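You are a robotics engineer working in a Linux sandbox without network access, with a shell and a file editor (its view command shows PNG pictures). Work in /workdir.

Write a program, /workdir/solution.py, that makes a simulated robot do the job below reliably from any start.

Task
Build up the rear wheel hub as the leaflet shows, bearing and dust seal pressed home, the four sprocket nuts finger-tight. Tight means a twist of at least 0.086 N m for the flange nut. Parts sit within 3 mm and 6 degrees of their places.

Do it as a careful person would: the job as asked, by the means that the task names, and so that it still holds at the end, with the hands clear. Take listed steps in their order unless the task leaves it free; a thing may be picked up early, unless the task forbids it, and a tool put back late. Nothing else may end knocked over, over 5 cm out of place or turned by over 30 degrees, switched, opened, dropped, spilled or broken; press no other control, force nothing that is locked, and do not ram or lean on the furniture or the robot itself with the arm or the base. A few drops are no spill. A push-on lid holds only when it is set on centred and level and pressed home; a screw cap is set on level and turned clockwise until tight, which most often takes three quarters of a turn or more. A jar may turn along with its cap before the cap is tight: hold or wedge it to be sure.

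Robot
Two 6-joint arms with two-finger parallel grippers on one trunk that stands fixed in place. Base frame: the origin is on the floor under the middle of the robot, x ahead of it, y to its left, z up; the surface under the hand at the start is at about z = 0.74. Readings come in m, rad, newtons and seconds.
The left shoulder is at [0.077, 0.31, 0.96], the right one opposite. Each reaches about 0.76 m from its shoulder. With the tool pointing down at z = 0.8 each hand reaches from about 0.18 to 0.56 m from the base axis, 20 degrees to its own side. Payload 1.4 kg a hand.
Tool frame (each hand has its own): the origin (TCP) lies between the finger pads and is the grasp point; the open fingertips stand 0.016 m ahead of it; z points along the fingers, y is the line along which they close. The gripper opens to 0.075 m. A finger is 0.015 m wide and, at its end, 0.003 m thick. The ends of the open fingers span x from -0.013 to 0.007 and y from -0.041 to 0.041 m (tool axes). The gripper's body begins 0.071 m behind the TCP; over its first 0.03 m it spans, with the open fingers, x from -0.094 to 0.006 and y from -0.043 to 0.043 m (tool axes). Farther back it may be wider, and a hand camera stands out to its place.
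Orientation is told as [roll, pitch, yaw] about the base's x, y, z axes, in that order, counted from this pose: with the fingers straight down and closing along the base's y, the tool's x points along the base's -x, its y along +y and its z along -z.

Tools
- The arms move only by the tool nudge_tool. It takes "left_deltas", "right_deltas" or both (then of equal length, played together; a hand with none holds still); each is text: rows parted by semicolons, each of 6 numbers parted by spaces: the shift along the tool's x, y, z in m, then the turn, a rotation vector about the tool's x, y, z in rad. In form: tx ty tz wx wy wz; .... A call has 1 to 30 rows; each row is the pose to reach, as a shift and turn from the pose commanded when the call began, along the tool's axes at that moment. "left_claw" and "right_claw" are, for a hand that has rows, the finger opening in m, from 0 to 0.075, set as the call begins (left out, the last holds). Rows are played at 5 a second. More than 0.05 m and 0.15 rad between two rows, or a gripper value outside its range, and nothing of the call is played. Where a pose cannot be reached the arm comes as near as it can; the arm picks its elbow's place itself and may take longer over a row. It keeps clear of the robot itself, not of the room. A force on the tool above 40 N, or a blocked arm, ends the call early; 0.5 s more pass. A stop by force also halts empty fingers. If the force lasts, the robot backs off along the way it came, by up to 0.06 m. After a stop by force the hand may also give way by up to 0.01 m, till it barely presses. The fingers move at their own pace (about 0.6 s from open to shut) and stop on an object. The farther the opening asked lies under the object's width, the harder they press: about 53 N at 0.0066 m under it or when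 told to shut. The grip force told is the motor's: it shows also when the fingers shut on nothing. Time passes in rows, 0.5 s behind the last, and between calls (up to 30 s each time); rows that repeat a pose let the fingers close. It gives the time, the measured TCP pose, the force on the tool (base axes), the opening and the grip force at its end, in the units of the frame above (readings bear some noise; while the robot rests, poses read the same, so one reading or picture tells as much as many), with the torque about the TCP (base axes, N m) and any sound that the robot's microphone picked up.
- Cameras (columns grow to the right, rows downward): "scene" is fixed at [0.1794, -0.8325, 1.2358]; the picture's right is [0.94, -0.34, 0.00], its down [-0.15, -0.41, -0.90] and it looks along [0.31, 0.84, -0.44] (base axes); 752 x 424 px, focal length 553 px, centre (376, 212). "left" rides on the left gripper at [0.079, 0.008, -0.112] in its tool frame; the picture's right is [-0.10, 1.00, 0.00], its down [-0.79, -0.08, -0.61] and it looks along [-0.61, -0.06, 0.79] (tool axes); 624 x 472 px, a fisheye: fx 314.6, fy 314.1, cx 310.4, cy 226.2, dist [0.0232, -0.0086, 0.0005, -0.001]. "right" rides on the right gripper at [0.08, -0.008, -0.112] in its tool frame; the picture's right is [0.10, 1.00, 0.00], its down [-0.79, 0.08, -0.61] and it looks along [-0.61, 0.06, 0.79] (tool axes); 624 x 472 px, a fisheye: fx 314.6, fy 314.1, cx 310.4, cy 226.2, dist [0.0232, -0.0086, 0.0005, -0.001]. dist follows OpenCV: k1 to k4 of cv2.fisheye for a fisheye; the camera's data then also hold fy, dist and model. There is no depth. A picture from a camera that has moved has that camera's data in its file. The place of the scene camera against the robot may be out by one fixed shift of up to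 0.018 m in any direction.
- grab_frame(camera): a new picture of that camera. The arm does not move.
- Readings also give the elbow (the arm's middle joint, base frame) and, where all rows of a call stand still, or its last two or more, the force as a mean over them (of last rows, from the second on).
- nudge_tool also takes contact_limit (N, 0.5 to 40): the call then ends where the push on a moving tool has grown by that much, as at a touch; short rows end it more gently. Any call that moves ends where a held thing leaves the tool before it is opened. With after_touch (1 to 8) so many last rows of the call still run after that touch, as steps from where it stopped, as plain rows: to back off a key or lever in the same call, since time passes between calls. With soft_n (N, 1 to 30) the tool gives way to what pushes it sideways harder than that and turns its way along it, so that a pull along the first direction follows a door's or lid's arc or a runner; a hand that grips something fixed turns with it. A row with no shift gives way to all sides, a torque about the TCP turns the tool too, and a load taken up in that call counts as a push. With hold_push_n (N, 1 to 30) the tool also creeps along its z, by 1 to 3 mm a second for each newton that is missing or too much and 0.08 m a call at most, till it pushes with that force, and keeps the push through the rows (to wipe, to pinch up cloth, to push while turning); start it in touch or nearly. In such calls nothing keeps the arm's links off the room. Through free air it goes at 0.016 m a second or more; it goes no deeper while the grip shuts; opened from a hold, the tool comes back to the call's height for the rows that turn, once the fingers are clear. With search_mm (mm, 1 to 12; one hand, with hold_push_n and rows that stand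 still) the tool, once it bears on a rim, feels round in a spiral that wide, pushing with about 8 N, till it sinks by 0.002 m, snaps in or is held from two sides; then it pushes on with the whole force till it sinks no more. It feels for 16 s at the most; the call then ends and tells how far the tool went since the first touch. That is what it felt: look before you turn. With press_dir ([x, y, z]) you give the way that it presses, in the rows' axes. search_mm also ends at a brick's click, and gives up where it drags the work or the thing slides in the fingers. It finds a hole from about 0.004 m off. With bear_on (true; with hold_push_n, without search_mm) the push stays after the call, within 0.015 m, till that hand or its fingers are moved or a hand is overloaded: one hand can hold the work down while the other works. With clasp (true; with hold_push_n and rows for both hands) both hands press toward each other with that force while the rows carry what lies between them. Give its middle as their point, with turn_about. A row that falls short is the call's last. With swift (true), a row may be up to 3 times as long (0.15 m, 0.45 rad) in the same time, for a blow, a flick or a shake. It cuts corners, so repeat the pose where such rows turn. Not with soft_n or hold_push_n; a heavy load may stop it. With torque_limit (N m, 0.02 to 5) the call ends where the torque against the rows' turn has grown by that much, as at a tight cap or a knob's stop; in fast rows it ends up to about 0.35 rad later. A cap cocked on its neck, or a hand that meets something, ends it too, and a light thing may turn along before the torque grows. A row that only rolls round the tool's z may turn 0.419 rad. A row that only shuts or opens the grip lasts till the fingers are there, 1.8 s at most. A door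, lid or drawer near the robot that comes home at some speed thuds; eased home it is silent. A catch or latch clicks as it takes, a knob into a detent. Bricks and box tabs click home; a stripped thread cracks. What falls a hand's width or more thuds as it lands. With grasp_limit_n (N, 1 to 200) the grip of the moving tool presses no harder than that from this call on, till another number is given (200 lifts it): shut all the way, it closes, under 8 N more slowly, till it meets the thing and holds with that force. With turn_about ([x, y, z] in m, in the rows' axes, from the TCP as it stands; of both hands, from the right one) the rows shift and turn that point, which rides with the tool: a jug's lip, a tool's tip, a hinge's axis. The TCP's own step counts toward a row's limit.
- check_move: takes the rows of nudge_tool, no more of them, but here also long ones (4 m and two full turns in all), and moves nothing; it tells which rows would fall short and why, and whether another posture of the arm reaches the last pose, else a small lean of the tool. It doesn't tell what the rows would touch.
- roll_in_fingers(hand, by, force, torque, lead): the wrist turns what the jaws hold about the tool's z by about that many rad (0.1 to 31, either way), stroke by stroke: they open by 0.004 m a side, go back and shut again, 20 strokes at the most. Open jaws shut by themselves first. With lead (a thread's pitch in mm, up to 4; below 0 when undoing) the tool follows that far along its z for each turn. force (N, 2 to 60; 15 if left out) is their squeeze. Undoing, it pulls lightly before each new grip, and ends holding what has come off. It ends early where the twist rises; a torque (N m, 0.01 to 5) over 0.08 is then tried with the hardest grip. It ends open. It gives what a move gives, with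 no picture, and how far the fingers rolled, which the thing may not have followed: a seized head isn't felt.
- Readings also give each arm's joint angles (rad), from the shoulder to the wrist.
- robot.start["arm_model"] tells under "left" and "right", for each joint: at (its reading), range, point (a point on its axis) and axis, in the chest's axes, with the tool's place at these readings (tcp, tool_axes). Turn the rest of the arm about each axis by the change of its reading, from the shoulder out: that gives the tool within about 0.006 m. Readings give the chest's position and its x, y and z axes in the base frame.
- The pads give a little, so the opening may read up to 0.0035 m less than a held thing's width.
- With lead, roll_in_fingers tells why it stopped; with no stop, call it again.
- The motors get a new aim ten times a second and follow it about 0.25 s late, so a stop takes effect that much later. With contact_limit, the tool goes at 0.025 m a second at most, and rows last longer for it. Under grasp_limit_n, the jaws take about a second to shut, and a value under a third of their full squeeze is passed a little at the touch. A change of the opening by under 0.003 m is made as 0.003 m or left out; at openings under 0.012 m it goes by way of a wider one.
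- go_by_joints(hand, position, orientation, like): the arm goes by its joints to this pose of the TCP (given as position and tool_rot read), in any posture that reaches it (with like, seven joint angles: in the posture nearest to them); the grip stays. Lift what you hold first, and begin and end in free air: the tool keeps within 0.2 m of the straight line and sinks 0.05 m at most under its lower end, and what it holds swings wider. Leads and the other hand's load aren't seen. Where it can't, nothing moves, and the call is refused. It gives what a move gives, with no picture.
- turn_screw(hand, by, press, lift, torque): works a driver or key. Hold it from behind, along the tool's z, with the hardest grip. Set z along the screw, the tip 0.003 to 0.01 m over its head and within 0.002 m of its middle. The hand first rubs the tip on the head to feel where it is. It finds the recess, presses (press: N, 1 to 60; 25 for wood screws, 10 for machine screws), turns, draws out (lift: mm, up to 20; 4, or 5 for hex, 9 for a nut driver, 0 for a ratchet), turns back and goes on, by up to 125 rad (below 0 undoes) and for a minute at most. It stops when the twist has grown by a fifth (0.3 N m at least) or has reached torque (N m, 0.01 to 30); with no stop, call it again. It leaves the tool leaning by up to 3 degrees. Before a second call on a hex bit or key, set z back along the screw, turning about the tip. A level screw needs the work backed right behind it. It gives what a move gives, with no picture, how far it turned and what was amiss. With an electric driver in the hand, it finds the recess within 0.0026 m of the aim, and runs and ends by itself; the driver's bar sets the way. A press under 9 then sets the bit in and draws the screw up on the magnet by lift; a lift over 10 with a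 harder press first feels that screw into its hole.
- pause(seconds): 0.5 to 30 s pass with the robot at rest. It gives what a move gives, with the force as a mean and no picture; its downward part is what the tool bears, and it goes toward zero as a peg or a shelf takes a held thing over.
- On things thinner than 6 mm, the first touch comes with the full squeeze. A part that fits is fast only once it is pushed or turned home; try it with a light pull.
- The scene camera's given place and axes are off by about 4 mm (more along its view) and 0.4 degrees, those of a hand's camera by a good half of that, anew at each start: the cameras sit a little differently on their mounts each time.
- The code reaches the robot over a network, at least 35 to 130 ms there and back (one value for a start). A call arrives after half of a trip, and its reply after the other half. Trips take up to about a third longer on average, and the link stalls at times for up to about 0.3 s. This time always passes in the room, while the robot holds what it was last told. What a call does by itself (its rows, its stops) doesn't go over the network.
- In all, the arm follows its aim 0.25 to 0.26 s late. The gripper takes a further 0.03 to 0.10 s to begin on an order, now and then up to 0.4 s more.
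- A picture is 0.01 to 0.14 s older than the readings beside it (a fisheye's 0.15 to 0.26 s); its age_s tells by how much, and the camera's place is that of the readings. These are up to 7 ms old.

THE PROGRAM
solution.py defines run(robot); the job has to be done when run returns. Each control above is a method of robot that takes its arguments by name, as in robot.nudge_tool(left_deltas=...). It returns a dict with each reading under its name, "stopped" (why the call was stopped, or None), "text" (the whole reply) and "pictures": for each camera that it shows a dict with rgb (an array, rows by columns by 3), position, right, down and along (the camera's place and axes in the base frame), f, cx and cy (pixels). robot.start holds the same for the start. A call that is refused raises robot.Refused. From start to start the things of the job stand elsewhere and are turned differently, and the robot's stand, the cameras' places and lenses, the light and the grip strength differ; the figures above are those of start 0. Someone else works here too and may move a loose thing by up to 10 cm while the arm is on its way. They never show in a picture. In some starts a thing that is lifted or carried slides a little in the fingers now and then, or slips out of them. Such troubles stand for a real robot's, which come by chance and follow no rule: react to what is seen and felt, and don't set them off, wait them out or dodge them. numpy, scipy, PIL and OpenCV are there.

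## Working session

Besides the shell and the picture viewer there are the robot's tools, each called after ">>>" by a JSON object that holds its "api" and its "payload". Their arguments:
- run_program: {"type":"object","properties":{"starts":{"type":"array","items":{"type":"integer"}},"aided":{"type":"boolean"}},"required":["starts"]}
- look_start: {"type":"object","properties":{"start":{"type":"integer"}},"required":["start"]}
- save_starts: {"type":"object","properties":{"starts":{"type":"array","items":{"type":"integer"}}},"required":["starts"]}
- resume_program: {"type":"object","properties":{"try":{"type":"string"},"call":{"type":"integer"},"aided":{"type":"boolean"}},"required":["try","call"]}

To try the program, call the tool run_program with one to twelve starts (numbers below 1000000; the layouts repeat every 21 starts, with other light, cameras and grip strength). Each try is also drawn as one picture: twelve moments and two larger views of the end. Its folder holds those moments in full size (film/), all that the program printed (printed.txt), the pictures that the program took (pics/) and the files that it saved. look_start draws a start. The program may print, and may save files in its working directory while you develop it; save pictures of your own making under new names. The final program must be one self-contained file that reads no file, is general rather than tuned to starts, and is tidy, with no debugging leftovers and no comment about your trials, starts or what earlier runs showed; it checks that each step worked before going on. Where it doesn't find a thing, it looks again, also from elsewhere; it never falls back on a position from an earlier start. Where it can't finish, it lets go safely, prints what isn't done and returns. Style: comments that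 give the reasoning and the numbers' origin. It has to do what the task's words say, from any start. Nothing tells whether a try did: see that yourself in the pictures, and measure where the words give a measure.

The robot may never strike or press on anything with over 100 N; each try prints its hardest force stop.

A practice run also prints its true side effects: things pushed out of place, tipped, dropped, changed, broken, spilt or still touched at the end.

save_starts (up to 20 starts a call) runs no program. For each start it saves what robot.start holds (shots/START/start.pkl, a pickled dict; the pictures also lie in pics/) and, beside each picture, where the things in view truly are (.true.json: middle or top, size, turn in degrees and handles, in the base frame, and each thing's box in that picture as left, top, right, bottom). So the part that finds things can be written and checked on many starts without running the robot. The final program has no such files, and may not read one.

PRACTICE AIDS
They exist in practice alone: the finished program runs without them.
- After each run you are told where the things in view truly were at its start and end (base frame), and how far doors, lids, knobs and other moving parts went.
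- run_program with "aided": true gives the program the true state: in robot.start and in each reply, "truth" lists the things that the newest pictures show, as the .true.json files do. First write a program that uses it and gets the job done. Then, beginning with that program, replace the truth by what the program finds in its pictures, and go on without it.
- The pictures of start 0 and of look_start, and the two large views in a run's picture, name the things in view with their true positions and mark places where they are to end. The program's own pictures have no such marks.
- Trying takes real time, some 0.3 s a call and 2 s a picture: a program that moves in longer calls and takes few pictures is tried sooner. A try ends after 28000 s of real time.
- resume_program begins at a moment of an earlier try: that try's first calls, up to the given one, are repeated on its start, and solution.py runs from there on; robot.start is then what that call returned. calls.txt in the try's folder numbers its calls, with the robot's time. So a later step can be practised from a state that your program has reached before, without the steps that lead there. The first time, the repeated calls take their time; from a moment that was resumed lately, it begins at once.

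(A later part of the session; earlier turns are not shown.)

```bash
cd /workdir; cat src/g_job.py
```

```text
# ---------------------------------------------------------------- the job

Plan = collections.namedtuple("Plan", "cost hand part grasp width goal")
# Heights of a part's foot over that of its base (the hub, later the carrier), in mm: at home, resting on the rim of its
# hole, where it is let down to, and below which it may be let go, if no more than `astray`. Small parts first feel for
# the rim, `aside` from the hole. The seal's rubber clings to the rim while it is held, and drops in once it is let go.
Seat = collections.namedtuple("Seat", "home rim low inside aside astray", defaults=(0, 4))
SEATS = {TUBES: Seat(15, 49.7, 42, 46.5, 5), BEARINGS: Seat(50, 61.5, 56, 60.4, 5), DAMPERS: Seat(38, 62, 46, 57),
         CARRIERS: Seat(45.5, 61.5, 45, 50), UNITS: Seat(45.5, 61.5, 45, 50), SPROCKETS: Seat(24.3, 41, 38, 39.7), NUTS: Seat(30.3, 41, 37, 39.9, 6.5),
         SEALS: Seat(29, 37, 32, 38.5, astray=1.3), COLLARS: Seat(29, 36, 29, 33, 5)}
HOVER = 5.5                      # how many mm over the rim a part is lined up
# A hole takes a part from 1.5 mm off. If the pictures mislead by more, landing at these shifts makes up for it.
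DITHER = np.array([(0, 0), (0, 0), (1.3, 0), (-1.3, 0), (0, 1.3), (0, -1.3)]) * MM
POCKETS = [turn(z=yaw + np.pi / 4) @ shift(POCKET * MM) for yaw in QUARTERS]
CROSSWISE = [shift(*np.array(STUDS[index]) * MM) for index in (0, 2, 1, 3)]
SURVEY = [(0.4, 0.45), (0.64, 0.45), (0.68, 0.16), (0.54, 0.02), (0.4, 0.13)]     # places to look at, on each hand's side
NUT_RANGE = 0.42                 # within this of a shoulder, upright fingers reach all studs of the hub
PITCH, STROKE, NUT_CLAW = 1.25 * MM, 120 * DEG, 22 * MM
# How far apart the fingertips stand to press on a part, and the forces that they try. Above 40 N the robot stops.
PUSH_FIT = (4, *range(10, 39, 4))
PRESSES = {TUBES: (0.012, (3, 6)), BEARINGS: (0.027, PUSH_FIT), DAMPERS: (0.03, (3, 6)), CARRIERS: (0.042, (4, 10, 16)),
           UNITS: (0.042, (4, 10)), SPROCKETS: (0.06, (3, 6)), SEALS: (0.028, PUSH_FIT), COLLARS: (0.014, (3, 8, 14))}
# Pushes (down, x, y) that rock the carrier to and fro, too lightly to slide the hub on the bench.
ROCKING = [(12, 0, 0)] + [(12, side * force * np.cos(way), side * force * np.sin(way))
                          for force in (6, 9, 11) for way in np.arange(4) * np.pi / 4 for side in (1, -1)]


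class Job:
    def __init__(self, robot):
        self.bench, readings = Bench(), dict(robot.start)
        self.refusal = robot.Refused
        self.hands = [Hand(robot, side, readings, self.bench) for side in SHOULDERS]
        self.base = None             # the part that the next ones are lined up with
        self.base_yaw = 0.0          # its turn as last seen with nothing in the way
        self.base_seen = True        # whether the last look at it found it
        self.site = None             # where the hub is to be built up
        self.rack = None             # where the sprocket's rack is, and where the sprocket is to be drawn to
        self.pending = None          # a part that has been put in but may not be home yet, and its place

    def use(self, hand):
        """Gets the other hand out of the way."""
        for other in self.hands:
            if other is not hand:
                other.park()
        return hand

    def nearest_hand(self, place):
        return min(self.hands, key=lambda hand: hand.range(place))

    # -- getting to know the arms and the bench

    def get_bearings(self):
        self.bench.parts, calibration, views = [], Calibration(self.hands), []
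        for hand in self.hands:
            views += [self.use(hand).look_at((x, y * np.sign(SHOULDERS[hand.side][1]), TABLE), (0.33, 0.38, 0.44)) for x, y in SURVEY]
        for view in views[::2]:
            calibration.add_fingers(view)
        hub = self.spot_hub(views, calibration)
        for hand in self.hands[::-1]:
            views += self.circle_hub(self.use(hand), hub, calibration)
        self.map_bench(views, hub)
        # Parts to both sides of the hub extend the calibration over the bench.
        for part in self.bench.all(CARRIERS) + self.bench.all(DAMPERS):
            for view in self.bench.best_views(views, part.kind, part.pose, part)[:8]:
                fit = self.bench.refine(view, part.shape, part.pose, spread(10, 10, 5, 8), 8, part)
                if fit.match > SURE:
                    calibration.add(view, fit, part)
        misses = calibration.solve()
        LOG("cal", np.percentile(misses, (50, 75, 90, 100)), len(misses))
        # With six values each, sightings that agree have squared misses of up to some 20.
        if np.percentile(misses, 85) > 50:
            raise Setback("the pictures don't agree on where the arms are")
        self.map_bench(views, hub)
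        LOG("missing", [kind.name for kind in self.bench.missing()], self.bench.leaflet)

    def spot_hub(self, views, calibration):
        """Finds the hub while the cameras' places are still degrees off."""
        found = []
        for view in sorted(views, key=lambda view: abs(view.eye[1])):
            for _, guess in itertools.islice(self.bench.patches([view], HUBS), 4):
                if self.bench.best_views([view], HUBS, guess):
                    found.append((view.seek(HUB, guess, 30), view))
            if found and max(fit.match for fit, _ in found) > SURE:
                fit, view = max(found, key=lambda pair: pair[0].match)
                self.base = Part(HUBS, fit.pose)
                self.bench.parts.append(self.base)
                calibration.add(view, fit, self.base)
                calibration.solve()
                return self.base
        raise Setback("the hub isn't to be seen")

    def circle_hub(self, hand, hub, calibration):
        """Looks at the hub from postures that differ as much as they can, and calibrates the arm on it."""
        for farthest, lean in ((0.3, 0.65), (0.35, 0.75), (0.45, 0.85)):
            poses = hand.vantages(hub.pose[:3, 3] + 0.05 * UP, np.arange(0.2, farthest + 0.01, 0.05), (-1.1, -0.55, 0, 0.55, 1.1), (-0.8, 0, 0.8))
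            poses = poses[(poses[:, 2, 3] > TABLE + 0.135) & (poses[:, 2, 2] < -np.cos(lean))]
            if len(poses) > 15:
                break
        joints, order, views = hand.solve(poses) * [2, 2, 2, 1.5, 1.5, 0.7], [0], []
        while len(order) < min(8, len(poses)):
            order.append(length(joints[:, None] - joints[order]).min(axis=1).argmax())
        for pose in poses[sorted(order, key=lambda index: joints[index, 5]) if len(poses) else []]:
            hand.travel(pose, 0.05, rest=4)
            view = hand.look()
            fit = view.seek(HUB, hub.pose, 60)
            LOG("circle", hand.side, fit.match, offset(hub.pose, fit.pose))
            if fit.match > SURE:
                calibration.add(view, fit, hub)
                calibration.add_fingers(view)
                calibration.solve()
                views.append(view)
        if len(views) < 3:
            raise Setback("too few views of the hub")
        return views

    def map_bench(self, views, hub):
        for view in views:
            view.locate()
        self.bench.parts = [hub]
        self.bench.chart(views)
        self.bench.search(views)
        self.rack = next(([part.pose[:2, 3]] * 2 for part in self.bench.all(SPROCKETS)), None)

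    def look_for(self, kind, count, last=None, looks=30):
        """Looks until so many parts of a kind are known: where one was last or may be, then ever farther away."""
        anywhere = [np.array([x, y]) for x in (0.4, 0.55, 0.7) for y in np.arange(-0.6, 0.55, 0.16)]
        anywhere.sort(key=lambda place: -self.bench.gaps(place) if last is None else length(place - last))
        views, seen = [], []
        while len(self.bench.all(kind)) < count:
            hints = [place for _, which, place in sorted(self.bench.hints, key=lambda hint: -hint[0])
                     if which is kind and (last is None or length(place - last) < 0.2)]
            places = [place for place in [last] + hints + anywhere if place is not None and all(length(place - done) > 0.04 for done in seen)]
            if not places or len(seen) == looks:
                return False
            seen.append(places[0])
            try:
                views.append(self.use(self.nearest_hand(places[0])).look_at((*places[0], TABLE)))
            except Setback as setback:
                print("Setback:", setback)
                continue
            self.bench.review(views[-1])
            self.bench.search(views[-3:])
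            LOG("find", kind.name, places[0], [kind.name for kind in self.bench.missing()])
        return True

    def look_for_lost(self):
        """A part that lies where it isn't known might be knocked over, so it is looked for at once."""
        while self.bench.lost:
            kind, place = self.bench.lost.pop()
            self.look_for(kind, min(len(self.bench.all(kind)) + 1, kind.count), place, 6)

    def find(self, kind):
        """The parts of a kind that are still to be fitted; at least one."""
        self.look_for_lost()
        if not self.look_for(kind, sum(part.fitted for part in self.bench.all(kind)) + 1):
            raise Setback(f"no {kind.name} is to be found")
        return [part for part in self.bench.all(kind) if not part.fitted]

    # -- making room

    def in_the_way(self, sites):
        """For each loose part: whether it keeps the hub from being drawn to each of these sites."""
        start, blocking = self.base.pose[:2, 3], {}
        for part in self.bench.parts:
            if part is not self.base:
                gaps = [np.minimum(off_line(disc[:2], start, sites) - 0.012, length(sites - disc[:2]) - 0.02) - disc[2] for disc in part.discs()]
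                blocking[part] = np.min(gaps, axis=0) < HUBS.radius
        return blocking

    def choose_site(self):
        """A place where one hand reaches all studs upright and the other as much as can be, with few parts in the way."""
        main = self.nearest_hand(np.mean([part.pose[:2, 3] for part in self.bench.parts if part.kind in (HUBS, NUTS, CARRIERS, SPROCKETS)], axis=0))
        other = self.hands[1 - self.hands.index(main)]
        sites, margins = GRID[::2, ::2][self.bench.margin[::2, ::2] > 0.06], self.bench.margin[::2, ::2][self.bench.margin[::2, ::2] > 0.06]
        costs = (200 * np.maximum(main.range(sites) - NUT_RANGE + 0.005, 0) + 25 * np.maximum(other.range(sites) - 0.46, 0)
                 + 60 * np.maximum(0.08 - margins, 0) + 2 * length(sites - self.base.pose[:2, 3]))
        costs += sum(blocks * (1 + part.kind.weight / 3) for part, blocks in self.in_the_way(sites).items())
        self.site = sites[costs.argmin()]
        LOG("site", self.site, costs.min(), self.base.pose[:2, 3])

    def spots(self, part):
        """Free places for a part in all its turns, as costs and poses; those near the hub's site cost least."""
        # A part that is tipped out needs room to fall.
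        places, radius = GRID[::8, ::8], part.kind.radius + 0.02 * bool(part.kind.flips)
        room = np.minimum(self.bench.gaps(places, part), off_line(places, self.base.pose[:2, 3], self.site) - HUBS.radius - 0.015) - radius
        if self.rack is not None and part.kind is not SPROCKETS:
            room = np.minimum(room, off_line(places, *self.rack) - radius - 0.11)
        edge, way = self.bench.margin[::8, ::8] - radius, length(places - part.pose[:2, 3])
        far = np.min([hand.range(places) + max(hand.range(self.site) - 0.48, 0) * 2 for hand in self.hands], axis=0)
        costs = 6 * np.maximum(far - 0.44, 0) + 15 * np.maximum(0.05 - room, 0) + 10 * np.maximum(0.05 - edge, 0) + 0.5 * way
        free = (room > 0.02) & (edge > 0.012) & (way > 0.04) & (far < 0.68)
        spins = ALL_TURNS[::2]
        return np.repeat(costs[free], len(spins)), np.array([upright((*place, TABLE)) @ spins for place in places[free]]).reshape(-1, 4, 4)

    def plans(self, hands, part, starts, goals, extra=0, leans=LEANS, rough=False):
        """From each pose in `starts`, the easiest way to take a part and bring it to one of the goals, which may cost `extra`.

        For a part that is slid, each goal is a row of poses along its way.
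        """
        ways = goals.reshape(len(goals), -1, 4, 4)
        grasps, widths, leans, prices = part.kind.grasps(leans, rough)
        # A part that has to be taken off the hub again can't keep the fingers clear of the hub.
        but = [part] + [other for other in self.bench.parts if other.fitted and part.level > TABLE]
        plans = [Plan(np.inf, *[None] * 5)] * len(starts)
        for hand in hands:
            def taking(picks):
                poses = starts[:, None] @ grasps[picks]
                return hand.effort(poses, widths[picks] + GAP, 0.03, *but) + 0.4 * hand.blinded(poses, *but) + 0.25 * hand.repeats(poses)

            def putting(picks):
                return (hand.effort(ways[:, :, None] @ grasps[picks], widths[picks] + 0.01, 0.02, *but).max(axis=1).T + extra).T

            # The end with the fewer poses tells which grasps of each lean are worth trying at the other.
            costs = prices + (taking if len(starts) < len(goals) else putting)(slice(None)).min(axis=0)
            few = 200 // max(len(starts), len(goals)) + 3
            picks = [index for value in set(leans) for index in np.argsort(np.where(leans == value, costs, np.inf))[:few]
                     if leans[index] == value and np.isfinite(costs[index])]
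            if picks:
                ends = putting(picks)
                for start, totals in enumerate(taking(picks) + prices[picks] + ends.min(axis=0)):
                    best = totals.argmin()
                    if totals[best] < plans[start].cost:
                        plans[start] = Plan(totals[best], hand, part, grasps[picks[best]], widths[picks[best]], ways[ends[:, best].argmin(), -1])
        return plans

    def best_move(self, part, goals, costs, leans):
        """The easiest plan that takes a part to one of many goals, trying the cheapest goals first."""
        starts = part.pose @ part.kind.likenesses() if part.kind.flips else part.pose[None]
        for best in np.array_split(costs.argsort(), len(costs) // 500 + 1) if len(costs) else []:
            plan, start = min(zip(self.plans(self.hands, part, starts, goals[best], costs[best], leans, rough=True), starts), key=lambda pair: pair[0].cost)
            if plan.hand:
                part.pose = start
                return plan
        return None

    def slide(self, part, goals, costs):
        """Drags a heavy part to one of these goals that no other part keeps it from. Returns whether there was a way."""
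        runs = offset(part.pose, goals) * [1, 1, 0, 0, 0, 1]
        ways = np.array([[moved(part.pose, run * share) for share in (0.25, 0.5, 0.75, 1)] for run in runs])
        room = min(self.bench.gaps(part.pose[:2, 3], part), part.kind.radius + 0.008)
        free = self.bench.gaps(ways[..., :2, 3], part).min(axis=1) > room - MM
< truncated lines 244-411 >
...n to have gone into its place."""
        kind, seat = hand.part.kind, SEATS[hand.part.kind]
        if seat.aside:
            self.touch_off(hand, place)
        drift = np.zeros(2)
        for dither in DITHER:
            target = place @ shift(*dither - drift)
            above = self.line_up(hand, target)
            below = self.land(hand, target, above[2], seat.low * MM)
            if below[2] < seat.inside * MM and length(below[:2] + dither - drift) < seat.astray * MM:
                return
            # The soft arm slips sideways as it lands, and does so alike the next time.
            drift += 0.7 * (np.clip(below[:2] - above[:2], -2.5 * MM, 2.5 * MM) - drift)
        raise Setback(f"the {kind.name} doesn't go in")

    def put_in(self, hand, place):
        """Brings the held part to its place and lets go of it there."""
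        seat = SEATS[hand.part.kind]
        self.gauge(hand, place, 25, hand.carry_over(self.base.pose @ place @ shift(z=(seat.rim + HOVER) * MM)))
        try:
            self.lower(hand, place)
        except Setback:
            # What slips out of the fingers this near its place is first looked for in it.
            if not hand.slipped():
                raise
        hand.part.fitted, self.pending = True, (hand.part, place)
        hand.let_go(self.base.pose @ place @ shift(z=seat.home * MM))
        hand.rise()

    # -- getting parts home

    def height_of(self, view):
        """How far above home the part that was last put in sits; None, if it doesn't show."""
        part, place = self.pending
        home, others = self.base.pose @ place @ shift(z=SEATS[part.kind].home * MM), self.bench.around(part.pose, part)
        yaws, doubt = (NUTS.yaws(), spread(0.4, 2, 1.5, 10)) if part.kind is NUTS else ([0], spread(0.4, 2, 1.5, 1))
        fits = [view.fit(part.shape, home @ upright((0, 0, lift * MM), yaw), doubt, others)
                for lift in np.arange(0, SEATS[part.kind].rim - SEATS[part.kind].home + 2, 2.5) for yaw in yaws]
        fit = best_fit(fits)
        height = (inverse(home) @ fit.pose)[2, 3]
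        LOG("height", part, height, fit, view)
        if fit.match > DOUBTFUL:
            part.pose = fit.pose
            return height
        return None

    def check(self, hand, pose):
        """The height of the part that was last put in, seen from above this pose of the tool; if need be from other sides."""
        for roll in (0, 0.7, -0.7):
            if roll == 0 or hand.slack(self.base.pose @ shift(z=0.03) @ pose @ turn(z=roll)) > 0.05:
                height = self.height_of(self.visit(hand, pose @ turn(z=roll), SHUT))
                if height is not None:
                    return height
        return self.miss_pending()

    def miss_pending(self):
        (part, _), self.pending = self.pending, None
        self.bench.lose(part)
        raise Setback(f"the {part.kind.name} isn't in its place")

    def pressing(self, top, opening, spins):
        """The hand and the pose of its tool, in the base's frame, that set the fingertips most upright on this point of it."""
        poses = np.array([top @ spin @ tool_pose((0, 0, 0), 0, lean) @ shift(z=-TIPS) for lean in LEANS[:7] for spin in spins])
        costs = np.array([hand.effort(shift(z=0.02) @ self.base.pose @ poses, opening, 0.015, *self.fitted()) + 3 * length(poses[:, :2, 2])
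                          + 0.3 * hand.parked() for hand in self.hands])
        if np.isinf(costs.min()):
            raise Setback("no way to press")
        side, best = np.unravel_index(costs.argmin(), costs.shape)
        return self.hands[side], poses[best]

    def press(self, part, hand, pose, opening, forces, proud=0.0):
        """Presses with the tool at this pose on the base, harder and harder until the part snaps. Returns how far above it the tool stays.

        The part may stand higher than that by `proud`.
        """
        hand.travel(shift(z=proud + 0.015) @ self.base.pose @ pose, opening, rest=0)
        hand.arrive(shift(z=proud + 8 * MM) @ self.base.pose @ pose)
        hand.creep(shift(z=-2 * MM) @ self.base.pose @ pose)
        for force in forces:
            stop = hand.bear(*np.atleast_1d(force))
            LOG("press", str(np.round(force)), part.fast, offset(self.base.pose @ pose, hand.pose()))
            if stop or part.fast:
                break
        hand.bear(2)
        view = hand.look()
        self.see_base(view, 10)
        height = apply(inverse(self.base.pose) @ view.tool, (0, 0, TIPS))[2] - apply(pose, (0, 0, TIPS))[2]
        LOG("tips", height / MM)
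        hand.bear(0)
        hand.rise()
        return height

    def seat(self, kind, places):
        """Puts a part of this kind into one of these places, and sees that it is home."""
        if not self.pending:
            self.put_in(*self.fetch(kind, places, self.hands, kind.leans[:4 if kind is SEALS else 6]))
        part, place = self.pending
        opening, forces = PRESSES[kind]
        top = place @ shift(z=SEATS[kind].home * MM + part.shape.height)
        hand, pose = self.pressing(top, opening, ALL_TURNS[::12] if kind is DAMPERS else ALL_TURNS)
        felt = np.inf
        for attempt in range(4):
            if kind is DAMPERS:
                # Black in a dark pocket shows its height poorly, and it often hangs on a rib: it is pushed down and felt for.
                self.visit(hand, pose, SHUT)
                felt = self.press(part, hand, pose, opening, np.multiply(forces, 1 + attempt / 2), 0.02)
                if felt < -6 * MM:
                    self.miss_pending()
                home, part.pose = felt < 2.5 * MM, self.base.pose @ place @ shift(z=SEATS[kind].home * MM + felt * (felt > 2.5 * MM))
            else:
                # A picture gives a small part's height only to 3 mm; the fingertips that have pressed on it do better.
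                # A push fit stands only 1 mm proud before it is pressed: its snap tells, or else the hardest push.
                height = self.check(hand, pose)
                fast = kind not in (BEARINGS, SEALS) or attempt > 1 or part.fast
                home = fast and (height < 3 * MM or felt < 3.5 * MM)
                if not home and attempt < 3:
                    felt = height + self.press(part, hand, shift(z=height) @ pose, opening, forces)
            if home:
                part.fast, self.pending = True, None
                return part
        part.fitted, part.level, self.pending = False, part.pose[2, 3], None
        raise Setback(f"the {kind.name} doesn't sit right, and has to come out again")

    def fit_tube(self):
        # Someone may have moved the hub again. While it is empty, it can be drawn back.
        if not self.pending and (not self.base.fitted or length(self.base.pose[:2, 3] - self.site) > 0.03):
            self.base.fitted = False
            self.draw_hub_near()
        self.seat(TUBES, [np.eye(4)])

    def fit_damper(self):
        filled = [part.pose[:2, 3] for part in self.bench.all(DAMPERS) if part.fitted]
        self.seat(DAMPERS, [place for place in POCKETS if all(length((self.base.pose @ place)[:2, 3] - at) > 0.02 for at in filled)])

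    def fit_carrier(self, kind=CARRIERS):
        self.base = self.seat(kind, [np.eye(4)])
        self.base.level = TABLE + SEATS[CARRIERS].home * MM

    def fit_sprocket(self):
        self.seat(SPROCKETS, [np.eye(4)])
        self.base.shape = CROWN

    def fit_nut(self, stud):
        """Sets a nut on a stud and runs it down, a third of a turn a stroke."""
        hand, at, home = self.nearest_hand(self.base.pose[:2, 3]), (self.base.pose @ stud)[:3, 3], SEATS[NUTS].home * MM
        # A stroke is centred on the middle of the wrist's roll. There the arm reaches least far, and may need a little lean.
        ahead = heading(at - SHOULDERS[hand.side])
        lean = next((lean for lean in LEANS[:3] if hand.slack(tool_pose(at + 0.075 * UP, ahead, lean)) > 0.1), LEANS[3])
        start = stud @ turn(z=ahead + STROKE / 2 - yaw_of(self.base.pose))
        if not self.pending:
            self.fetch(NUTS, [stud], [hand], (lean,))
            self.put_in(hand, start @ turn(z=-heading(-inverse(hand.grip)[:3, 0])))
        grasp = tool_pose((0, 0, home + 5.5 * MM), 0, lean) @ shift(z=-TIPS)

        def swept(share):
            """The tool's pose when so much of a stroke is done."""
            return self.base.pose @ start @ upright((0, 0, max(height - share * PITCH / 3, 0)), -share * STROKE) @ grasp

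        height = self.check(hand, start @ grasp)
        hand.travel(shift(z=0.02) @ swept(0), NUT_CLAW, rest=0)
        hand.arrive(swept(0))
        trim = np.zeros(3)
        for count in range(1, 31):
            tight = self.twist(hand, swept)
            if not 9.5 * MM < hand.opening() < 18 * MM:
                raise Setback("the fingers miss the nut")
            if tight:
                hand.work_jaws(NUT_CLAW)
                hand.rise()
                if self.check(hand, start @ grasp) > 3.5 * MM:
                    raise Setback("the nut is tight before it is down")
                self.pending = None
                return
            height -= PITCH / 3
            back = [hand.solve(shift(*trim * min(2 - 2 * share, 1)) @ swept(share)) for share in np.r_[np.linspace(1, 0, 17)[1:], 0]]
            hand.move([hand.aim] * 2 + hand.through(back, 0.02), NUT_CLAW)
            # Friction and sag leave the way back some millimetres short, alike each time.
            trim = np.clip(trim + 0.5 * offset(hand.pose(), swept(0))[:3], -5 * MM, 5 * MM)
            LOG("stroke", count, height, offset(swept(0), hand.pose()))
            if count % 3 == 0:
                view = hand.look()
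                self.see_base(view, 15)
                height = self.height_of(view) or height
        raise Setback("the nut doesn't run down")

    @staticmethod
    def twist(hand, swept):
        """One stroke with the fingers shut. Returns whether the nut has become tight."""
        shares = np.r_[np.linspace(0, 1, 17)[1:], 1]
        path = [hand.aim] * 3 + hand.through([hand.solve(swept(share)) for share in shares], 0.02)
        while hand.play(path, 0, torque_limit=0.15):
            # The roll joint gives 0.1 rad per N m and has 0.1 N m of friction: a lag of 0.033 rad is a twist of over 0.2 N m.
            here = hand.pose()
            for angle in np.arange(1, 13) * 0.025:
                hand.move([hand.solve(here @ turn(z=angle))] * 2, 0)
                LOG("lag", angle, (hand.aim - hand.joints())[5], hand.readings[hand.side + "_wrist_torque"][2])
                if (hand.aim - hand.joints())[5] > 0.033:
                    return True
            done = offset(hand.pose(), swept(0))[5] / STROKE
            path = hand.through([hand.solve(swept(share)) for share in shares if share > done], 0.02)
        return False

    def secure_bearing(self):
        """A jolt through the carrier can pop the bearing. Rocking the carrier under pressure mostly works it home again.

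        Otherwise the carrier comes off, with all that is on it, for the bearing to be pressed by itself.
        """
        (hub,), (bearing,), opening = self.bench.all(HUBS), self.bench.all(BEARINGS), PRESSES[SEALS][0]
        for _ in range(3):
            if not bearing.fast and self.base is not hub:
                hand, pose = self.pressing(shift(z=SEATS[SEALS].home * MM + SEAL.height), opening, ALL_TURNS)
                self.visit(hand, pose, SHUT)
                self.press(bearing, hand, pose, opening, ROCKING)
        if not bearing.fast and self.base is not hub:
            self.bench.unite(self.base)
            self.base = hub
        if not bearing.fast and not self.pending:
            while (unit := self.find(UNITS)[0]).level > TABLE:
                self.set_aside(unit, self.fitting(UNITS, [np.eye(4)], self.hands, UNITS.leans))
            self.pending = bearing, np.eye(4)
        if self.pending and self.pending[0] is bearing:
            self.seat(BEARINGS, [np.eye(4)])
        if self.base is hub:
            self.fit_carrier(UNITS)
        if not bearing.fast:
            raise Setback("the bearing has come loose again")

    # -- carrying on after setbacks

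    def recover(self):
        """Frees the hands (a part that is still held is stood on the bench), and looks for what got lost."""
        for hand in self.hands:
            part = hand.part
            if part and (hand.slipped() or (hand.pose() @ hand.grip)[2, 3] < TABLE + 0.015):
                self.bench.lose(hand.let_go(hand.pose() @ hand.grip))
            elif part:
                hand.rise()
                costs, goals = self.spots(part)
                hand.set_down(goals[(costs + hand.effort(goals @ inverse(hand.grip), hand.width + 0.01, 0.02)).argmin()])
                # It may not have gone in because it isn't what it was taken for, or not that way up.
                self.bench.lose(part)
            elif hand.readings[hand.side + "_grip_force"] > 3:
                hand.work_jaws(hand.opening() + GAP)
            hand.rise()
        if not self.base_seen:
            # From 0.35 m the search in one picture covers the 0.1 m by which someone may have moved it.
            place = self.base.pose[:3, 3]
            self.see_base(self.use(self.nearest_hand(place[:2])).look_at(place, (0.35, 0.42, 0.3)), 25)
        self.look_for_lost()

    def persevere(self, step):
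        """Does a step, with fresh tries after setbacks. Returns whether it got done."""
        for hand in self.hands:
            hand.tried = []
        for _ in range(12):
            try:
                self.recover()
                step()
                return True
            except (Setback, self.refusal) as setback:
                print("Setback:", setback)
        return False

    def withdraw(self):
        for hand in self.hands:
            hand.park()

    def steps(self):
        """The leaflet's steps, in its order."""
        centre = [np.eye(4)]
        return ([("finding the parts", self.get_bearings), ("drawing the hub near", self.draw_hub_near),
                 ("distance tube", self.fit_tube), ("bearing", lambda: self.seat(BEARINGS, centre))]
                + [(f"damper {number}", self.fit_damper) for number in (1, 2, 3, 4)]
                + [("carrier", self.fit_carrier), ("sprocket", self.fit_sprocket)]
                + [(f"nut {number}", functools.partial(self.fit_nut, stud)) for number, stud in enumerate(CROSSWISE, 1)]
                + [("dust seal", lambda: self.seat(SEALS, centre)), ("bearing still fast", self.secure_bearing),
                   ("collar", lambda: self.seat(COLLARS, centre)), ("bearing fast at the end", self.secure_bearing)])


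def run(robot):
    job = Job(robot)
    left = job.steps()
    while left and job.persevere(left[0][1]):
        print("Done:", left.pop(0)[0])
    job.persevere(job.withdraw)
    print("Not done: " + ", ".join(name for name, _ in left) if left else "The hub is built up.")
```

```bash
cd /workdir; sed -n 240,414p src/g_job.py
```

```text
        runs = offset(part.pose, goals) * [1, 1, 0, 0, 0, 1]
        ways = np.array([[moved(part.pose, run * share) for share in (0.25, 0.5, 0.75, 1)] for run in runs])
        room = min(self.bench.gaps(part.pose[:2, 3], part), part.kind.radius + 0.008)
        free = self.bench.gaps(ways[..., :2, 3], part).min(axis=1) > room - MM
        plan = self.best_move(part, ways[free], costs[free], LEANS)
        if plan:
            LOG("drag", plan)
            self.use(plan.hand).take(part, plan.grasp, plan.width)
            plan.hand.drag(plan.goal)
        return bool(plan)

    def set_aside(self, part, onward=None, depth=2):
        """Moves a part to a free place from where `onward` costs little, and turns it over if it has fallen.

        If it can't be lifted, it is dragged or raked nearer, or its nearest neighbour is moved.
        """
        costs, goals = self.spots(part)
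        if part.kind.flips:
            flipped = np.concatenate([shift(z=2 * MM) @ goals @ flip for flip in part.kind.flips])
            plan = self.best_move(part, flipped, np.add.outer(np.linspace(0, 0.5, len(part.kind.flips)), costs).ravel(), FLIP_LEANS)
            if plan:
                LOG("flip", plan)
                self.use(plan.hand).take(part, plan.grasp, plan.width)
                return plan.hand.tip_out(plan.goal)
        elif onward and len(goals):
            # A light part may get there in several moves.
            costs += np.minimum([plan.cost for plan in onward(part, goals)], np.inf if part.kind is SPROCKETS else 2.5) * 1.5
        plan, hand = self.best_move(part, goals, costs, part.kind.leans), self.nearest_hand(part.pose[:2, 3])
        if plan:
            LOG("ferry", plan)
            self.use(plan.hand).take(part, plan.grasp, plan.width)
            return plan.hand.set_down(plan.goal)
        lane = [part.pose[:2, 3]] * 2
        if part.kind is SPROCKETS and len(goals):
            unturned = abs(offset(part.pose, goals)[:, 5]) < 0.3
            if self.slide(part, goals[unturned], costs[unturned]):
                return None
            lane = self.rack = [lane[0], goals[costs.argmin(), :2, 3]]
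        elif hand.range(lane[0]) > 0.62 and self.use(hand).rake(part):
            return None
        gaps = {other: off_line(other.pose[:2, 3], *lane) - other.kind.radius for other in self.bench.parts
                if other is not part and other is not self.base and not other.fitted}
        # What lies farther off than the hand is long can't be what hinders it.
        if not depth or min(gaps.values(), default=1) > part.kind.radius + 0.15:
            raise Setback(f"no way to take the {part.kind.name}")
        return self.set_aside(min(gaps, key=gaps.get), None, depth - 1)

    def draw_hub_near(self):
        """The hub stands beyond the reach of upright fingers, so it is slid to the front of the bench."""
        self.base, = self.find(HUBS)
        self.choose_site()
        hub, tolerance = self.base, 8 * MM
        for _ in range(14):
            self.look_for_lost()
            blocking = [part for part, blocks in self.in_the_way(self.site).items() if blocks]
            if length(hub.pose[:2, 3] - self.site) < tolerance:
                hub.fitted = True
                return
            if blocking:
                self.set_aside(min(blocking, key=lambda part: part.kind.weight + part.pose[0, 3]))
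                continue
            yaws = np.arange(-2, 3) * 0.3
            # The soft arm trails by some 7 mm as it drags.
            way, tolerance = self.site - hub.pose[:2, 3], tolerance + 3 * MM
            goals = np.array([upright((*self.site + way / length(way) * 7 * MM, TABLE), yaw_of(hub.pose) + yaw) for yaw in yaws])
            if not self.slide(hub, goals, 0.3 * abs(yaws)):
                raise Setback("no way to take hold of the hub")
        raise Setback("the hub doesn't get to its place")

    # -- putting parts in

    def fitted(self):
        return [part for part in self.bench.parts if part.fitted]

    def see_base(self, view, pixels, *held):
        """Takes the base's pose from a view, and that of the parts on it along with it."""
        base, fitted = self.base, self.fitted()
        riders = [part for part in fitted if part is not base and (part.kind is not SPROCKETS or base.shape is not CROWN)]
        if UNIT in [shape for shape, _ in held] + [part.shape for part in riders]:
            return               # It covers the hub.

        def others(pose):
            change = pose @ inverse(base.pose)
            return [(part.shape, change @ part.pose) for part in riders] + self.bench.around(pose, *fitted) + list(held)

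        def fit_from(start):
            return view.fit(base.shape, start, spread(3, 2, 0.6, 0.5 if held else 3), others(start), reach=5)

        # A held part hides the studs or ribs that tell the turn.
        guess = upright((*base.pose[:2, 3], base.level), self.base_yaw if held else yaw_of(base.pose))
        fit = best_fit(map(fit_from, (guess, view.slide(base.shape, guess, pixels, others(guess)))))
        if not held:
            if fit.match < DOUBTFUL + 0.1:
                fit = best_fit([fit, view.seek(base.shape, guess, 130)])
            fits = [fit] + [fit_from(upright((*fit.pose[:2, 3], base.level), yaw_of(guess) + yaw)) for yaw in QUARTER_TURN]
            # Ribs or studs that match add at least 0.05; where they are covered, the turn is let be.
            fit = max(fits, key=lambda fit: fit.match - 0.025 * (abs(offset(guess, fit.pose)[5]) > 3 * DEG))
        LOG("base", view, fit, others(fit.pose), held)
        self.base_seen = fit.match > DOUBTFUL
        if not self.base_seen:
            raise Setback("the hub isn't where it was")
        self.base_yaw = self.base_yaw if held else yaw_of(fit.pose)
        change = fit.pose @ inverse(base.pose)
        for part in fitted:
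            part.pose = change @ part.pose

    def visit(self, hand, pose, opening):
        """Looks at the base from above this pose of the tool in its frame. The two arms see it some millimetres apart."""
        pose = self.use(hand).climb(self.base.pose @ pose, self.bench.skyline() + 0.02)[-1]
        hand.travel(pose, opening, rest=4)
        view = hand.look()
        self.see_base(view, 25)
        return view

    def fitting(self, kind, places, hands, leans):
        """A function that plans how a part of this kind gets from each of some poses to above one of these places."""
        hovering = shift(z=(SEATS[kind].rim + HOVER) * MM) @ (ALL_TURNS if kind is NUTS else kind.likenesses())
        return lambda part, starts: self.plans(hands, part, starts, np.concatenate([self.base.pose @ place @ hovering for place in places]), leans=leans)

    def fetch(self, kind, places, hands, leans):
        """Takes a part that can go to one of these places on the base. Returns the hand, and the place as the part will have it."""
        onward = self.fitting(kind, places, hands, leans)
        for _ in range(7):
            loose = self.find(kind)
            plan = min((onward(part, part.pose[None])[0] for part in loose if part.kind is kind), key=lambda plan: plan.cost, default=None)
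            if plan and plan.cost < 1.0:
                LOG("fetch", plan)
                goal = inverse(self.base.pose) @ plan.goal
                self.visit(plan.hand, goal @ plan.grasp, SHUT)
                plan.hand.take(plan.part, plan.grasp, plan.width)
                return plan.hand, goal @ shift(z=-(SEATS[kind].rim + HOVER) * MM)
            self.set_aside(min(loose, key=lambda part: length(part.pose[:2, 3] - self.site)), onward)
        raise Setback(f"no way to bring the {kind.name}")

    def gauge(self, hand, place, pixels=5, view=None):
        """From one view: the held part's shift and turn from its place."""
        view = view or hand.look()
        held = hand.see_held(view, *self.bench.around(self.base.pose))
        self.see_base(view, pixels, (hand.part.shape, held.pose))
        miss = offset(np.eye(4), inverse(self.base.pose @ place) @ held.pose)
        LOG("gauge", miss, held, view, hand)
        return miss

    def land(self, hand, place, height, low):
        """Lets the held part down from one height over its place to another, and has it bear lightly on what it meets."""
        hand.creep(shift(z=low - height) @ hand.pose())
        hand.bear(2.5)
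        return self.gauge(hand, place)

    def touch_off(self, hand, place):
        """A picture gives a small part's direction well and its range poorly. Resting it on the rim, whose height is known, mends that."""
        seat = SEATS[hand.part.kind]
        hand.arrive(self.base.pose @ place @ shift(z=(seat.rim + HOVER + 2) * MM) @ inverse(hand.grip) @ shift(y=seat.aside * MM))
        miss = self.land(hand, place, self.gauge(hand, place)[2], (seat.rim - 3) * MM)
        excess, ray = miss[2] - seat.rim * MM, hand.grip[:3, 3] - hand.mount()[:3, 3]
        LOG("touch", excess / MM)
        if abs(excess) < 5 * MM and abs(length(miss[:2]) - seat.aside * MM) < 3.5 * MM:
            hand.grip = shift(*ray * excess / -(hand.pose()[2, :3] @ ray)) @ hand.grip

    def line_up(self, hand, place):
        """Brings the held part over a place. Friction scatters the arrivals by a millimetre, so it takes a few."""
        kind = hand.part.kind
        hover, keyed = (SEATS[kind].rim + HOVER) * MM, kind.turns and kind is not NUTS
        for tolerance in np.array([0.6, 0.7, 0.8, 1.0, 1.2, 1.5, 2, 3]) * MM:
            hand.arrive(self.base.pose @ place @ shift(z=hover) @ inverse(hand.grip))
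            miss = self.gauge(hand, place)
            if length(miss[:2]) + keyed * abs(miss[5]) * 0.02 < tolerance and abs(miss[2] - hover) < 4 * MM:
                return miss
        raise Setback(f"the {kind.name} doesn't line up")

    def lower(self, hand, place):
        """Lets the held part down until it is seen to have gone into its place."""
        kind, seat = hand.part.kind, SEATS[hand.part.kind]
        if seat.aside:
            self.touch_off(hand, place)
```

```bash
cd /workdir; cat src/f_hand.py
```

```text
# ---------------------------------------------------------------- a hand at work

GAP = 14 * MM                    # how much wider than a part the fingers stand when they go down over it
SHUT = 13 * MM                   # an opening at which the fingers hide little and don't yet count as a grip
RAKE = 0.06                      # how far a part is drawn that no grip reaches
# Points on the fingers (which move out by half the opening), and on rail, wrist and camera, in the tool's frame.
FINGER_POINTS = np.array([(x, side * thick, 16 - rise) for side in (-1, 1) for rise, thick in ((0, 3), (6, 4), (13, 5.5), (25, 7.5), (45, 15.5), (62, 22))
                          for x in np.linspace(6, -6.5 - 0.88 * rise, 3 + (rise > 20))]) * MM
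BODY_POINTS = np.array([*itertools.product((6, -25, -60, -94), (-46, -15, 15, 46), (-68,)), *itertools.product((-94,), (-45, 0, 45), (-54, -100)),
                        *itertools.product((-79, -9), (-35, 35), (-170, -240)), *itertools.product((75, 97), (-16, 16), (-110, -132))]) * MM


class Setback(Exception):
    """A step didn't go as planned. It can be tried again."""


class Hand(Arm):
    def __init__(self, robot, side, readings, bench):
        super().__init__(robot, side, readings, bench.hear)
        self.bench, self.berth = bench, tool_pose((0.25, 0.42 * np.sign(SHOULDERS[side][1]), 0.97), 0)
        self.part, self.grip, self.width = None, None, 0.0     # what it holds, its pose in the tool's frame, the opening
        # What the joints' friction leaves an arrival short by, where the last one was, and how many there were in a row.
        self.trim, self.arrival, self.arrivals = np.zeros(6), np.eye(4), 0
        self.tried = []                                        # the tool's poses for the grips of this step so far

    # -- what can be reached, and how easily

    def range(self, places):
        return length(places[..., :2] - self.foot(self.errors)[:2, 3])

    def outline(self, opening):
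        """Points on the hand, and on what it holds, in the tool's frame; also for a list of openings."""
        points = np.vstack([FINGER_POINTS, BODY_POINTS] + ([apply(self.grip, self.part.kind.hull)] if self.part else []))
        outward = np.zeros_like(points)
        outward[:len(FINGER_POINTS), 1] = np.sign(FINGER_POINTS[:, 1]) / 2
        return points + np.multiply.outer(opening, outward)

    def clearance(self, poses, opening, *but):
        points = apply(poses, self.outline(opening))
        tips, body = (z.min(axis=-1) - TABLE for z in np.split(points[..., 2], np.cumsum([len(FINGER_POINTS), len(BODY_POINTS)]), -1)[:2])
        # The fingertips may come right down to the bench.
        return np.minimum(self.bench.clearance(points, *but), np.where(tips > -MM, body, tips))

    def effort(self, poses, opening, lift, *but):
        """A cost for each of the tool's poses, in radians of lean; infinite if it, or `lift` above it, can't be had."""
        slack = np.minimum(self.slack(poses), self.slack(shift(z=lift) @ poses))
        room = np.zeros(slack.shape)
        room[slack > 0] = self.clearance(poses[slack > 0], np.broadcast_to(opening, slack.shape)[slack > 0], *but)
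        cost = abs(self.solve(poses)[..., 4:]) @ (0.15, 0.05) + 1.5 * np.maximum(0.2 - slack, 0) + 40 * np.maximum(12 * MM - room, 0)
        return np.where(room > 2 * MM, cost, np.inf)

    def blinded(self, poses, *but):
        """Whether, at each of the tool's poses, a part stands between the camera and the fingertips."""
        sight = np.linspace((0, 0, TIPS), self.given_mount[:3, 3], 8)[2:-1]
        return self.bench.clearance(apply(poses, sight), *but) < 0.01

    def repeats(self, poses):
        """How often a grip has been tried within 0.015 m or 0.3 rad of each of the tool's poses."""
        return sum(np.linalg.norm((poses - pose) * (0.035, 0.035, 0.035, 1), axis=(-2, -1)) < 0.015 for pose in self.tried)

    def within_reach(self, pose):
        """The pose, drawn back toward the shoulder as far as need be."""
        out = (pose[:3, 3] - SHOULDERS[self.side]) * [1, 1, 0]
        poses = np.array([shift(*-out / length(out) * back) @ pose for back in np.arange(0, 0.1, 2 * MM)])
        return poses[np.minimum(self.slack(poses), 0).argmax()]

    def vantages(self, point, distances, swings, rolls=(0,)):
        """The free poses from which the camera sees a point above the fingers, the least contorted first."""
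        ahead, poses, costs = heading(point - SHOULDERS[self.side]), [], []
        for distance, swing, roll, lean in itertools.product(distances, swings, rolls, np.arange(-0.1, 0.9, 0.1)):
            axes = tool_pose((0, 0, 0), ahead + swing, lean) @ turn(z=roll)
            poses.append(shift(*point - apply(axes, self.given_mount[:3, 3] + distance * np.array([-0.35, 0, 0.94]))) @ axes)
            costs.append(abs(lean) + 0.4 * abs(swing))
        poses = np.array(poses)[np.argsort(costs)]
        high = poses[:, 2, 3] > self.bench.skyline() + 0.05
        return poses[high & (self.slack(poses) > 0.05) & (self.clearance(poses, 0.075) > 0.03)]

    # -- moving

    def give(self, joints, force, point=(0, 0, 0)):
        """How far past their place the soft joints have to be aimed to exert this force at a point of the tool."""
        joints = joints + joint_errors(joints, self.errors)
        lever = forward(joints)[:3, :3] @ point
        return jacobian(joints).T @ np.r_[force, np.cross(lever, force)] / STIFFNESS

    def aim_for(self, pose):
        joints = self.solve(moved(pose, self.trim))
        return joints + (self.give(joints, self.part.kind.weight * UP, self.grip[:3, 3]) if self.part else 0)

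    def slipped(self):
        return bool(self.part) and abs(self.opening() - self.width) > 5 * MM

    def move(self, path, claw=None, **options):
        stop = self.play(path, claw, **options)
        if self.slipped():
            raise Setback(f"the {self.part.kind.name} slipped out of the fingers")
        if stop:
            raise Setback(stop)

    def work_jaws(self, claw, rows=4, squeeze=200):
        """Opens or shuts the fingers. The jolt of it can read as a force that stops the call; then a second one follows."""
        if self.play([self.aim] * rows, claw, grasp_limit_n=squeeze):
            self.move([self.aim] * rows, claw)

    def through(self, aims, pace):
        path = []
        for aim in aims:
            path += self.rows_to(aim, pace, path[-1] if path else None)
        return path

    def climb(self, pose, height):
        """Poses that lead straight up from this one until hand and load are above `height`."""
        rise = height - apply(pose, self.outline(self.opening()))[:, 2].min()
        return [pose] + [self.within_reach(shift(z=z) @ pose) for z in np.linspace(0, rise, int(np.ceil(max(rise, 0) / 0.02)) + 1)[1:]]

    def rise(self, height=None):
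        poses = self.climb(self.pose(), height or self.bench.skyline() + 0.02)[1:]
        if poses:
            self.move(self.through(map(self.aim_for, poses), 0.02))
        if self.adrift:
            self.anchor()

    def travel(self, pose, claw=None, rest=1):
        """Goes up, across and down to a pose, high enough to clear everything on the way."""
        opening = max(self.opening(), claw or 0)
        for height in self.bench.skyline() + np.array([0.02, 0.04, 0.07, 0.11]):
            down = self.climb(pose, height)[::-1]
            across = self.rows_to(self.solve(down[0]), 0.015, self.solve(self.climb(self.pose(), height)[-1]))
            if self.clearance(self.true_pose(np.array(across)), opening).min() > 0.012:
                break
        else:
            raise Setback("no clear way for the hand")
        self.rise(height)
        path = self.through(map(self.aim_for, down[:1] + down), 0.025 if self.part else 0.035)
        self.move(path + path[-1:] * rest, claw)

    def arrive(self, pose):
        """Comes to a pose with every joint turning its usual way, so that friction stops it equally short each time."""
        if self.slack(pose) < -0.15:
            raise Setback("the hand doesn't reach that far")
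        joints, aim = self.solve(pose), self.aim_for(pose)
        axes, drop = turn(z=joints[0])[:3, :3], 12 * MM
        run = joints - self.solve(moved(pose, np.r_[axes @ (-drop * abs(pose[:2, 2] @ axes[:2, 0]), 0, drop), axes @ (2 * DEG, 0, 0)]))
        run[5] = run[5] if abs(run[5]) > 0.015 else 0.02
        self.move(self.rows_to(aim - run, 0.02) + [aim - run * left for left in (1, 0.65, 0.35, 0.15, 0, 0)])
        LOG("arrive", self, pose)
        # Each arrival also has a chance error of about 1 mm, so the trim is a mean over those at one place.
        self.arrivals = self.arrivals + 1 if length(offset(self.arrival, pose)[:3]) < 0.06 else 1
        self.arrival, bound = pose, spread(6, 8, 1.5, 1.5)
        self.trim = np.clip(self.trim + offset(self.pose(), pose) / min(self.arrivals + 0.4, 3.5), -bound, bound)

    def creep(self, *poses, pace=3 * MM):
        """Moves slowly through these poses, and keeps whatever push the arm has."""
        lead = self.aim - self.joints()
        path = self.through([self.solve(pose) + lead for pose in poses], pace)
        self.move(path + path[-1:])

    def bear(self, down, x=0.0, y=0.0):
        """Pushes down, and to the side, with so many newtons beside the weight of what is held."""
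        joints = self.joints()
        path = self.rows_to(joints + self.give(joints, np.array([x, y, -down])), 0.015)
        return self.play(path + path[-1:] * 2)

    def look_at(self, point, distances=(0.26, 0.3, 0.35, 0.42)):
        for distance in distances:
            poses = self.vantages(np.array(point), [distance], (0, -0.4, 0.4, -0.8, 0.8))
            if len(poses):
                self.travel(poses[0], None if self.part else SHUT, rest=4)
                return self.look()
        raise Setback("no pose to look from")

    def parked(self):
        return length(self.pose()[:3, 3] - self.berth[:3, 3]) < 0.05

    def park(self):
        if not self.parked():
            self.travel(self.berth)

    # -- taking and letting go

    def sight(self, part, pixels):
        """Looks at a loose part, unless others hide it. From close by, fingers and glare spoil the match, and a poorer one will do."""
        view = self.look()
        hidden = view.hidden(apply(part.pose, part.shape.points), self.bench.around(part.pose, part)).mean() > 0.4
        if not hidden and self.bench.resight(view, part, pixels) < (DOUBTFUL if pixels > 10 else DOUBTFUL - 0.12):
            self.bench.lose(part)
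            raise Setback(f"the {part.kind.name} isn't where it was")
        return view

    def take(self, part, grasp, width):
        """Grips a part, with the tool at `grasp` in its frame. Each look, from nearer, corrects the next move."""
        def above(lift):
            return shift(z=lift) @ part.pose @ grasp

        def still_possible():
            if part.level == TABLE and np.isinf(self.effort(above(0)[None], claw, 0.02, part)[0]):
                raise Setback(f"the {name} has to be taken another way")

        self.tried.append(above(0))
        name, claw = part.kind.name, min(width + GAP, 0.075)
        depth = part.shape.height - apply(grasp, (0, 0, TIPS))[2]
        hover = self.within_reach(above(max(depth + 0.03, 0.05)))
        self.travel(hover, claw, rest=0)
        self.arrive(hover)
        self.bench.review(self.sight(part, 20), part)
        still_possible()
        self.arrive(self.within_reach(above(depth + 9 * MM)))
        self.sight(part, 8)
        still_possible()
        for tolerance in np.array([1.2, 1.5, 2, 3]) * MM:
            self.arrive(above(0))
            miss = offset(self.sight(part, 4).tool, above(0))
            LOG("miss", miss)
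            if length(miss[:2]) < 1.3 * tolerance and abs(miss[2]) < tolerance * (1 + (part.shape.height > 0.02) / 2):
                break
        else:
            raise Setback(f"the fingers don't get round the {name}")
        self.work_jaws(0, 7, part.kind.squeeze)
        # The pads give by up to 3.5 mm, and rubber by more.
        if not -6.5 * MM < self.opening() - width < 3 * MM:
            self.bench.lose(part)
            raise Setback(f"the grip on the {name} is {self.opening() / MM:.1f} mm wide")
        view = self.look()
        fit = view.fit(part.kind.gripped, part.pose, spread(2, 0.7, 0.2 + 200 * part.kind.radius ** 2, 5), self.bench.around(part.pose, part), reach=5)
        self.bench.parts.remove(part)
        self.part, self.grip, self.width = part, inverse(view.tool) @ fit.pose, self.opening()
        LOG("grip", self, view, fit, grasp)

    def let_go(self, pose):
        """Opens the fingers a little; the part is then taken to be at `pose`."""
        part, self.part = self.part, None
        part.pose = pose
        self.bench.parts.append(part)
        self.work_jaws(max(self.width + 0.01, 0.015))
        return part

    def carry_over(self, goal):
        """Carries the held part to above a goal, and looks."""
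        pose = self.climb(goal @ inverse(self.grip), self.bench.skyline() + 0.012)[-1]
        self.travel(pose, rest=0)
        self.arrive(pose)
        return self.look()

    def see_held(self, view, *near):
        """Takes the part's pose in the fingers from a view: it may have slid."""
        kind, guess = self.part.kind, view.tool @ self.grip
        # One picture tells little of a small part's range and tilt, so these are let be unless the part has clearly shifted.
        doubt = spread(0.3, 0.3, 0.2 + 300 * kind.radius ** 2, 2)
        fit = view.fit(kind.gripped, guess, doubt, near, reach=4)
        if fit.match < SURE + 0.05:
            # A damper's curved sides let it turn as it is squeezed.
            starts = [view.slide(kind.gripped, guess @ turn(z=yaw), 16, near) for yaw in ((0, -0.1, 0.1, -0.2, 0.2) if kind is DAMPERS else (0,))]
            shifted = best_fit(view.fit(kind.gripped, start, doubt * [1, 1, 1, 3, 3, 2], near, reach=7) for start in starts)
            fit = shifted if shifted.match > fit.match + 0.12 else fit
        self.grip = inverse(view.tool) @ fit.pose
        LOG("held", self, view, fit, guess)
        return fit

    def set_down(self, goal):
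        """Stands the held part on the bench."""
        self.see_held(self.carry_over(goal))
        self.arrive(shift(z=6 * MM) @ goal @ inverse(self.grip))
        self.creep(shift(z=-2 * MM) @ goal @ inverse(self.grip))
        self.bear(0.5)
        self.let_go(levelled(self.pose() @ self.grip, TABLE)).level = TABLE
        self.rise()

    def drag(self, goal):
        """Slides the held part along the bench."""
        start = self.pose() @ self.grip
        run = offset(start, goal) * [1, 1, 0, 0, 0, 1]
        self.creep(*[moved(start, run * share) @ inverse(self.grip) for share in np.linspace(0, 1, 12)[1:]], pace=8 * MM)
        self.creep(moved(start, run) @ inverse(self.grip))
        self.bear(0)
        part = self.let_go(self.pose() @ self.grip)
        self.rise()
        self.sight(part, 15)

    def tip_out(self, goal):
        """Lets go of the held part just over the bench, to fall as it will, and draws the fingers back along themselves."""
        self.carry_over(goal)
        pose = goal @ inverse(self.grip)
        self.arrive(shift(z=8 * MM) @ pose)
        self.arrive(pose)
        self.bench.lose(self.let_go(goal))
        self.creep(self.within_reach(shift(z=5 * MM) @ self.pose() @ shift(z=-0.04)), pace=5 * MM)
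        self.rise()

    def rake(self, part):
        """Draws a part from beyond any grip. Rolled on its side, the open hand lies almost flat, with its lower finger on the part's top."""
        ahead, claw = heading(part.pose[:3, 3] - SHOULDERS[self.side]), 0.05
        points = apply(inverse(upright(part.pose[:3, 3], ahead)) @ part.pose, part.shape.points)
        # Reaching over the far edge, the slanting finger hooks the part; short of it there is only friction.
        edge = points[abs(points[:, 1]) < 7 * MM, 0].max() + 4 * MM
        choices = list(itertools.product(np.arange(edge, -3 * MM, -2 * MM), np.arange(0.8, 1.4, 0.03), (-1, 1)))
        # The fingertips stand 0.24 rad off the wrist's axis. Swung by as much, they reach farthest.
        poses = np.array([upright((0, 0, 0), ahead) @ tool_pose((out, 0, part.shape.height), -0.24 * side, lean) @ turn(z=side * np.pi / 2)
                          @ shift(y=side * (claw / 2 + 3 * MM), z=-TIPS) for out, lean, side in choices])
        back = upright((0, 0, 0), ahead) @ shift(-RAKE) @ upright((0, 0, 0), -ahead)
        costs = sum(self.effort(way @ shift(*part.pose[:3, 3]) @ poses, claw, 0.02, part) for way in (np.eye(4), back))
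        costs += np.array(choices) @ (-150, 1, 0)
        track = np.linspace(part.pose[:2, 3], (back @ part.pose)[:2, 3], 8)
        if np.isinf(costs.min()) or self.bench.gaps(track, part).min() < part.kind.radius:
            return False

        def above(lift):
            return shift(*part.pose[:3, 3] + lift * UP) @ poses[costs.argmin()]

        LOG("rake", part.kind.name, np.array(choices[costs.argmin()]), self.range(part.pose[:2, 3]))
        self.travel(self.within_reach(above(0.03)), claw, rest=0)
        for lift in (0.02, 8 * MM, 5 * MM):
            self.arrive(self.within_reach(above(lift)))
            LOG("miss", offset(self.pose(), above(lift)))
            self.sight(part, 15)
        self.creep(shift(z=-8 * MM) @ self.pose())
        self.bear(3)
        start = self.pose()
        self.creep(*[shift(*back[:3, 3] * share) @ start for share in np.linspace(0, 1, 7)[1:]])
        part.pose = back @ part.pose
        self.bench.lose(part)
        self.rise()
        return True
```

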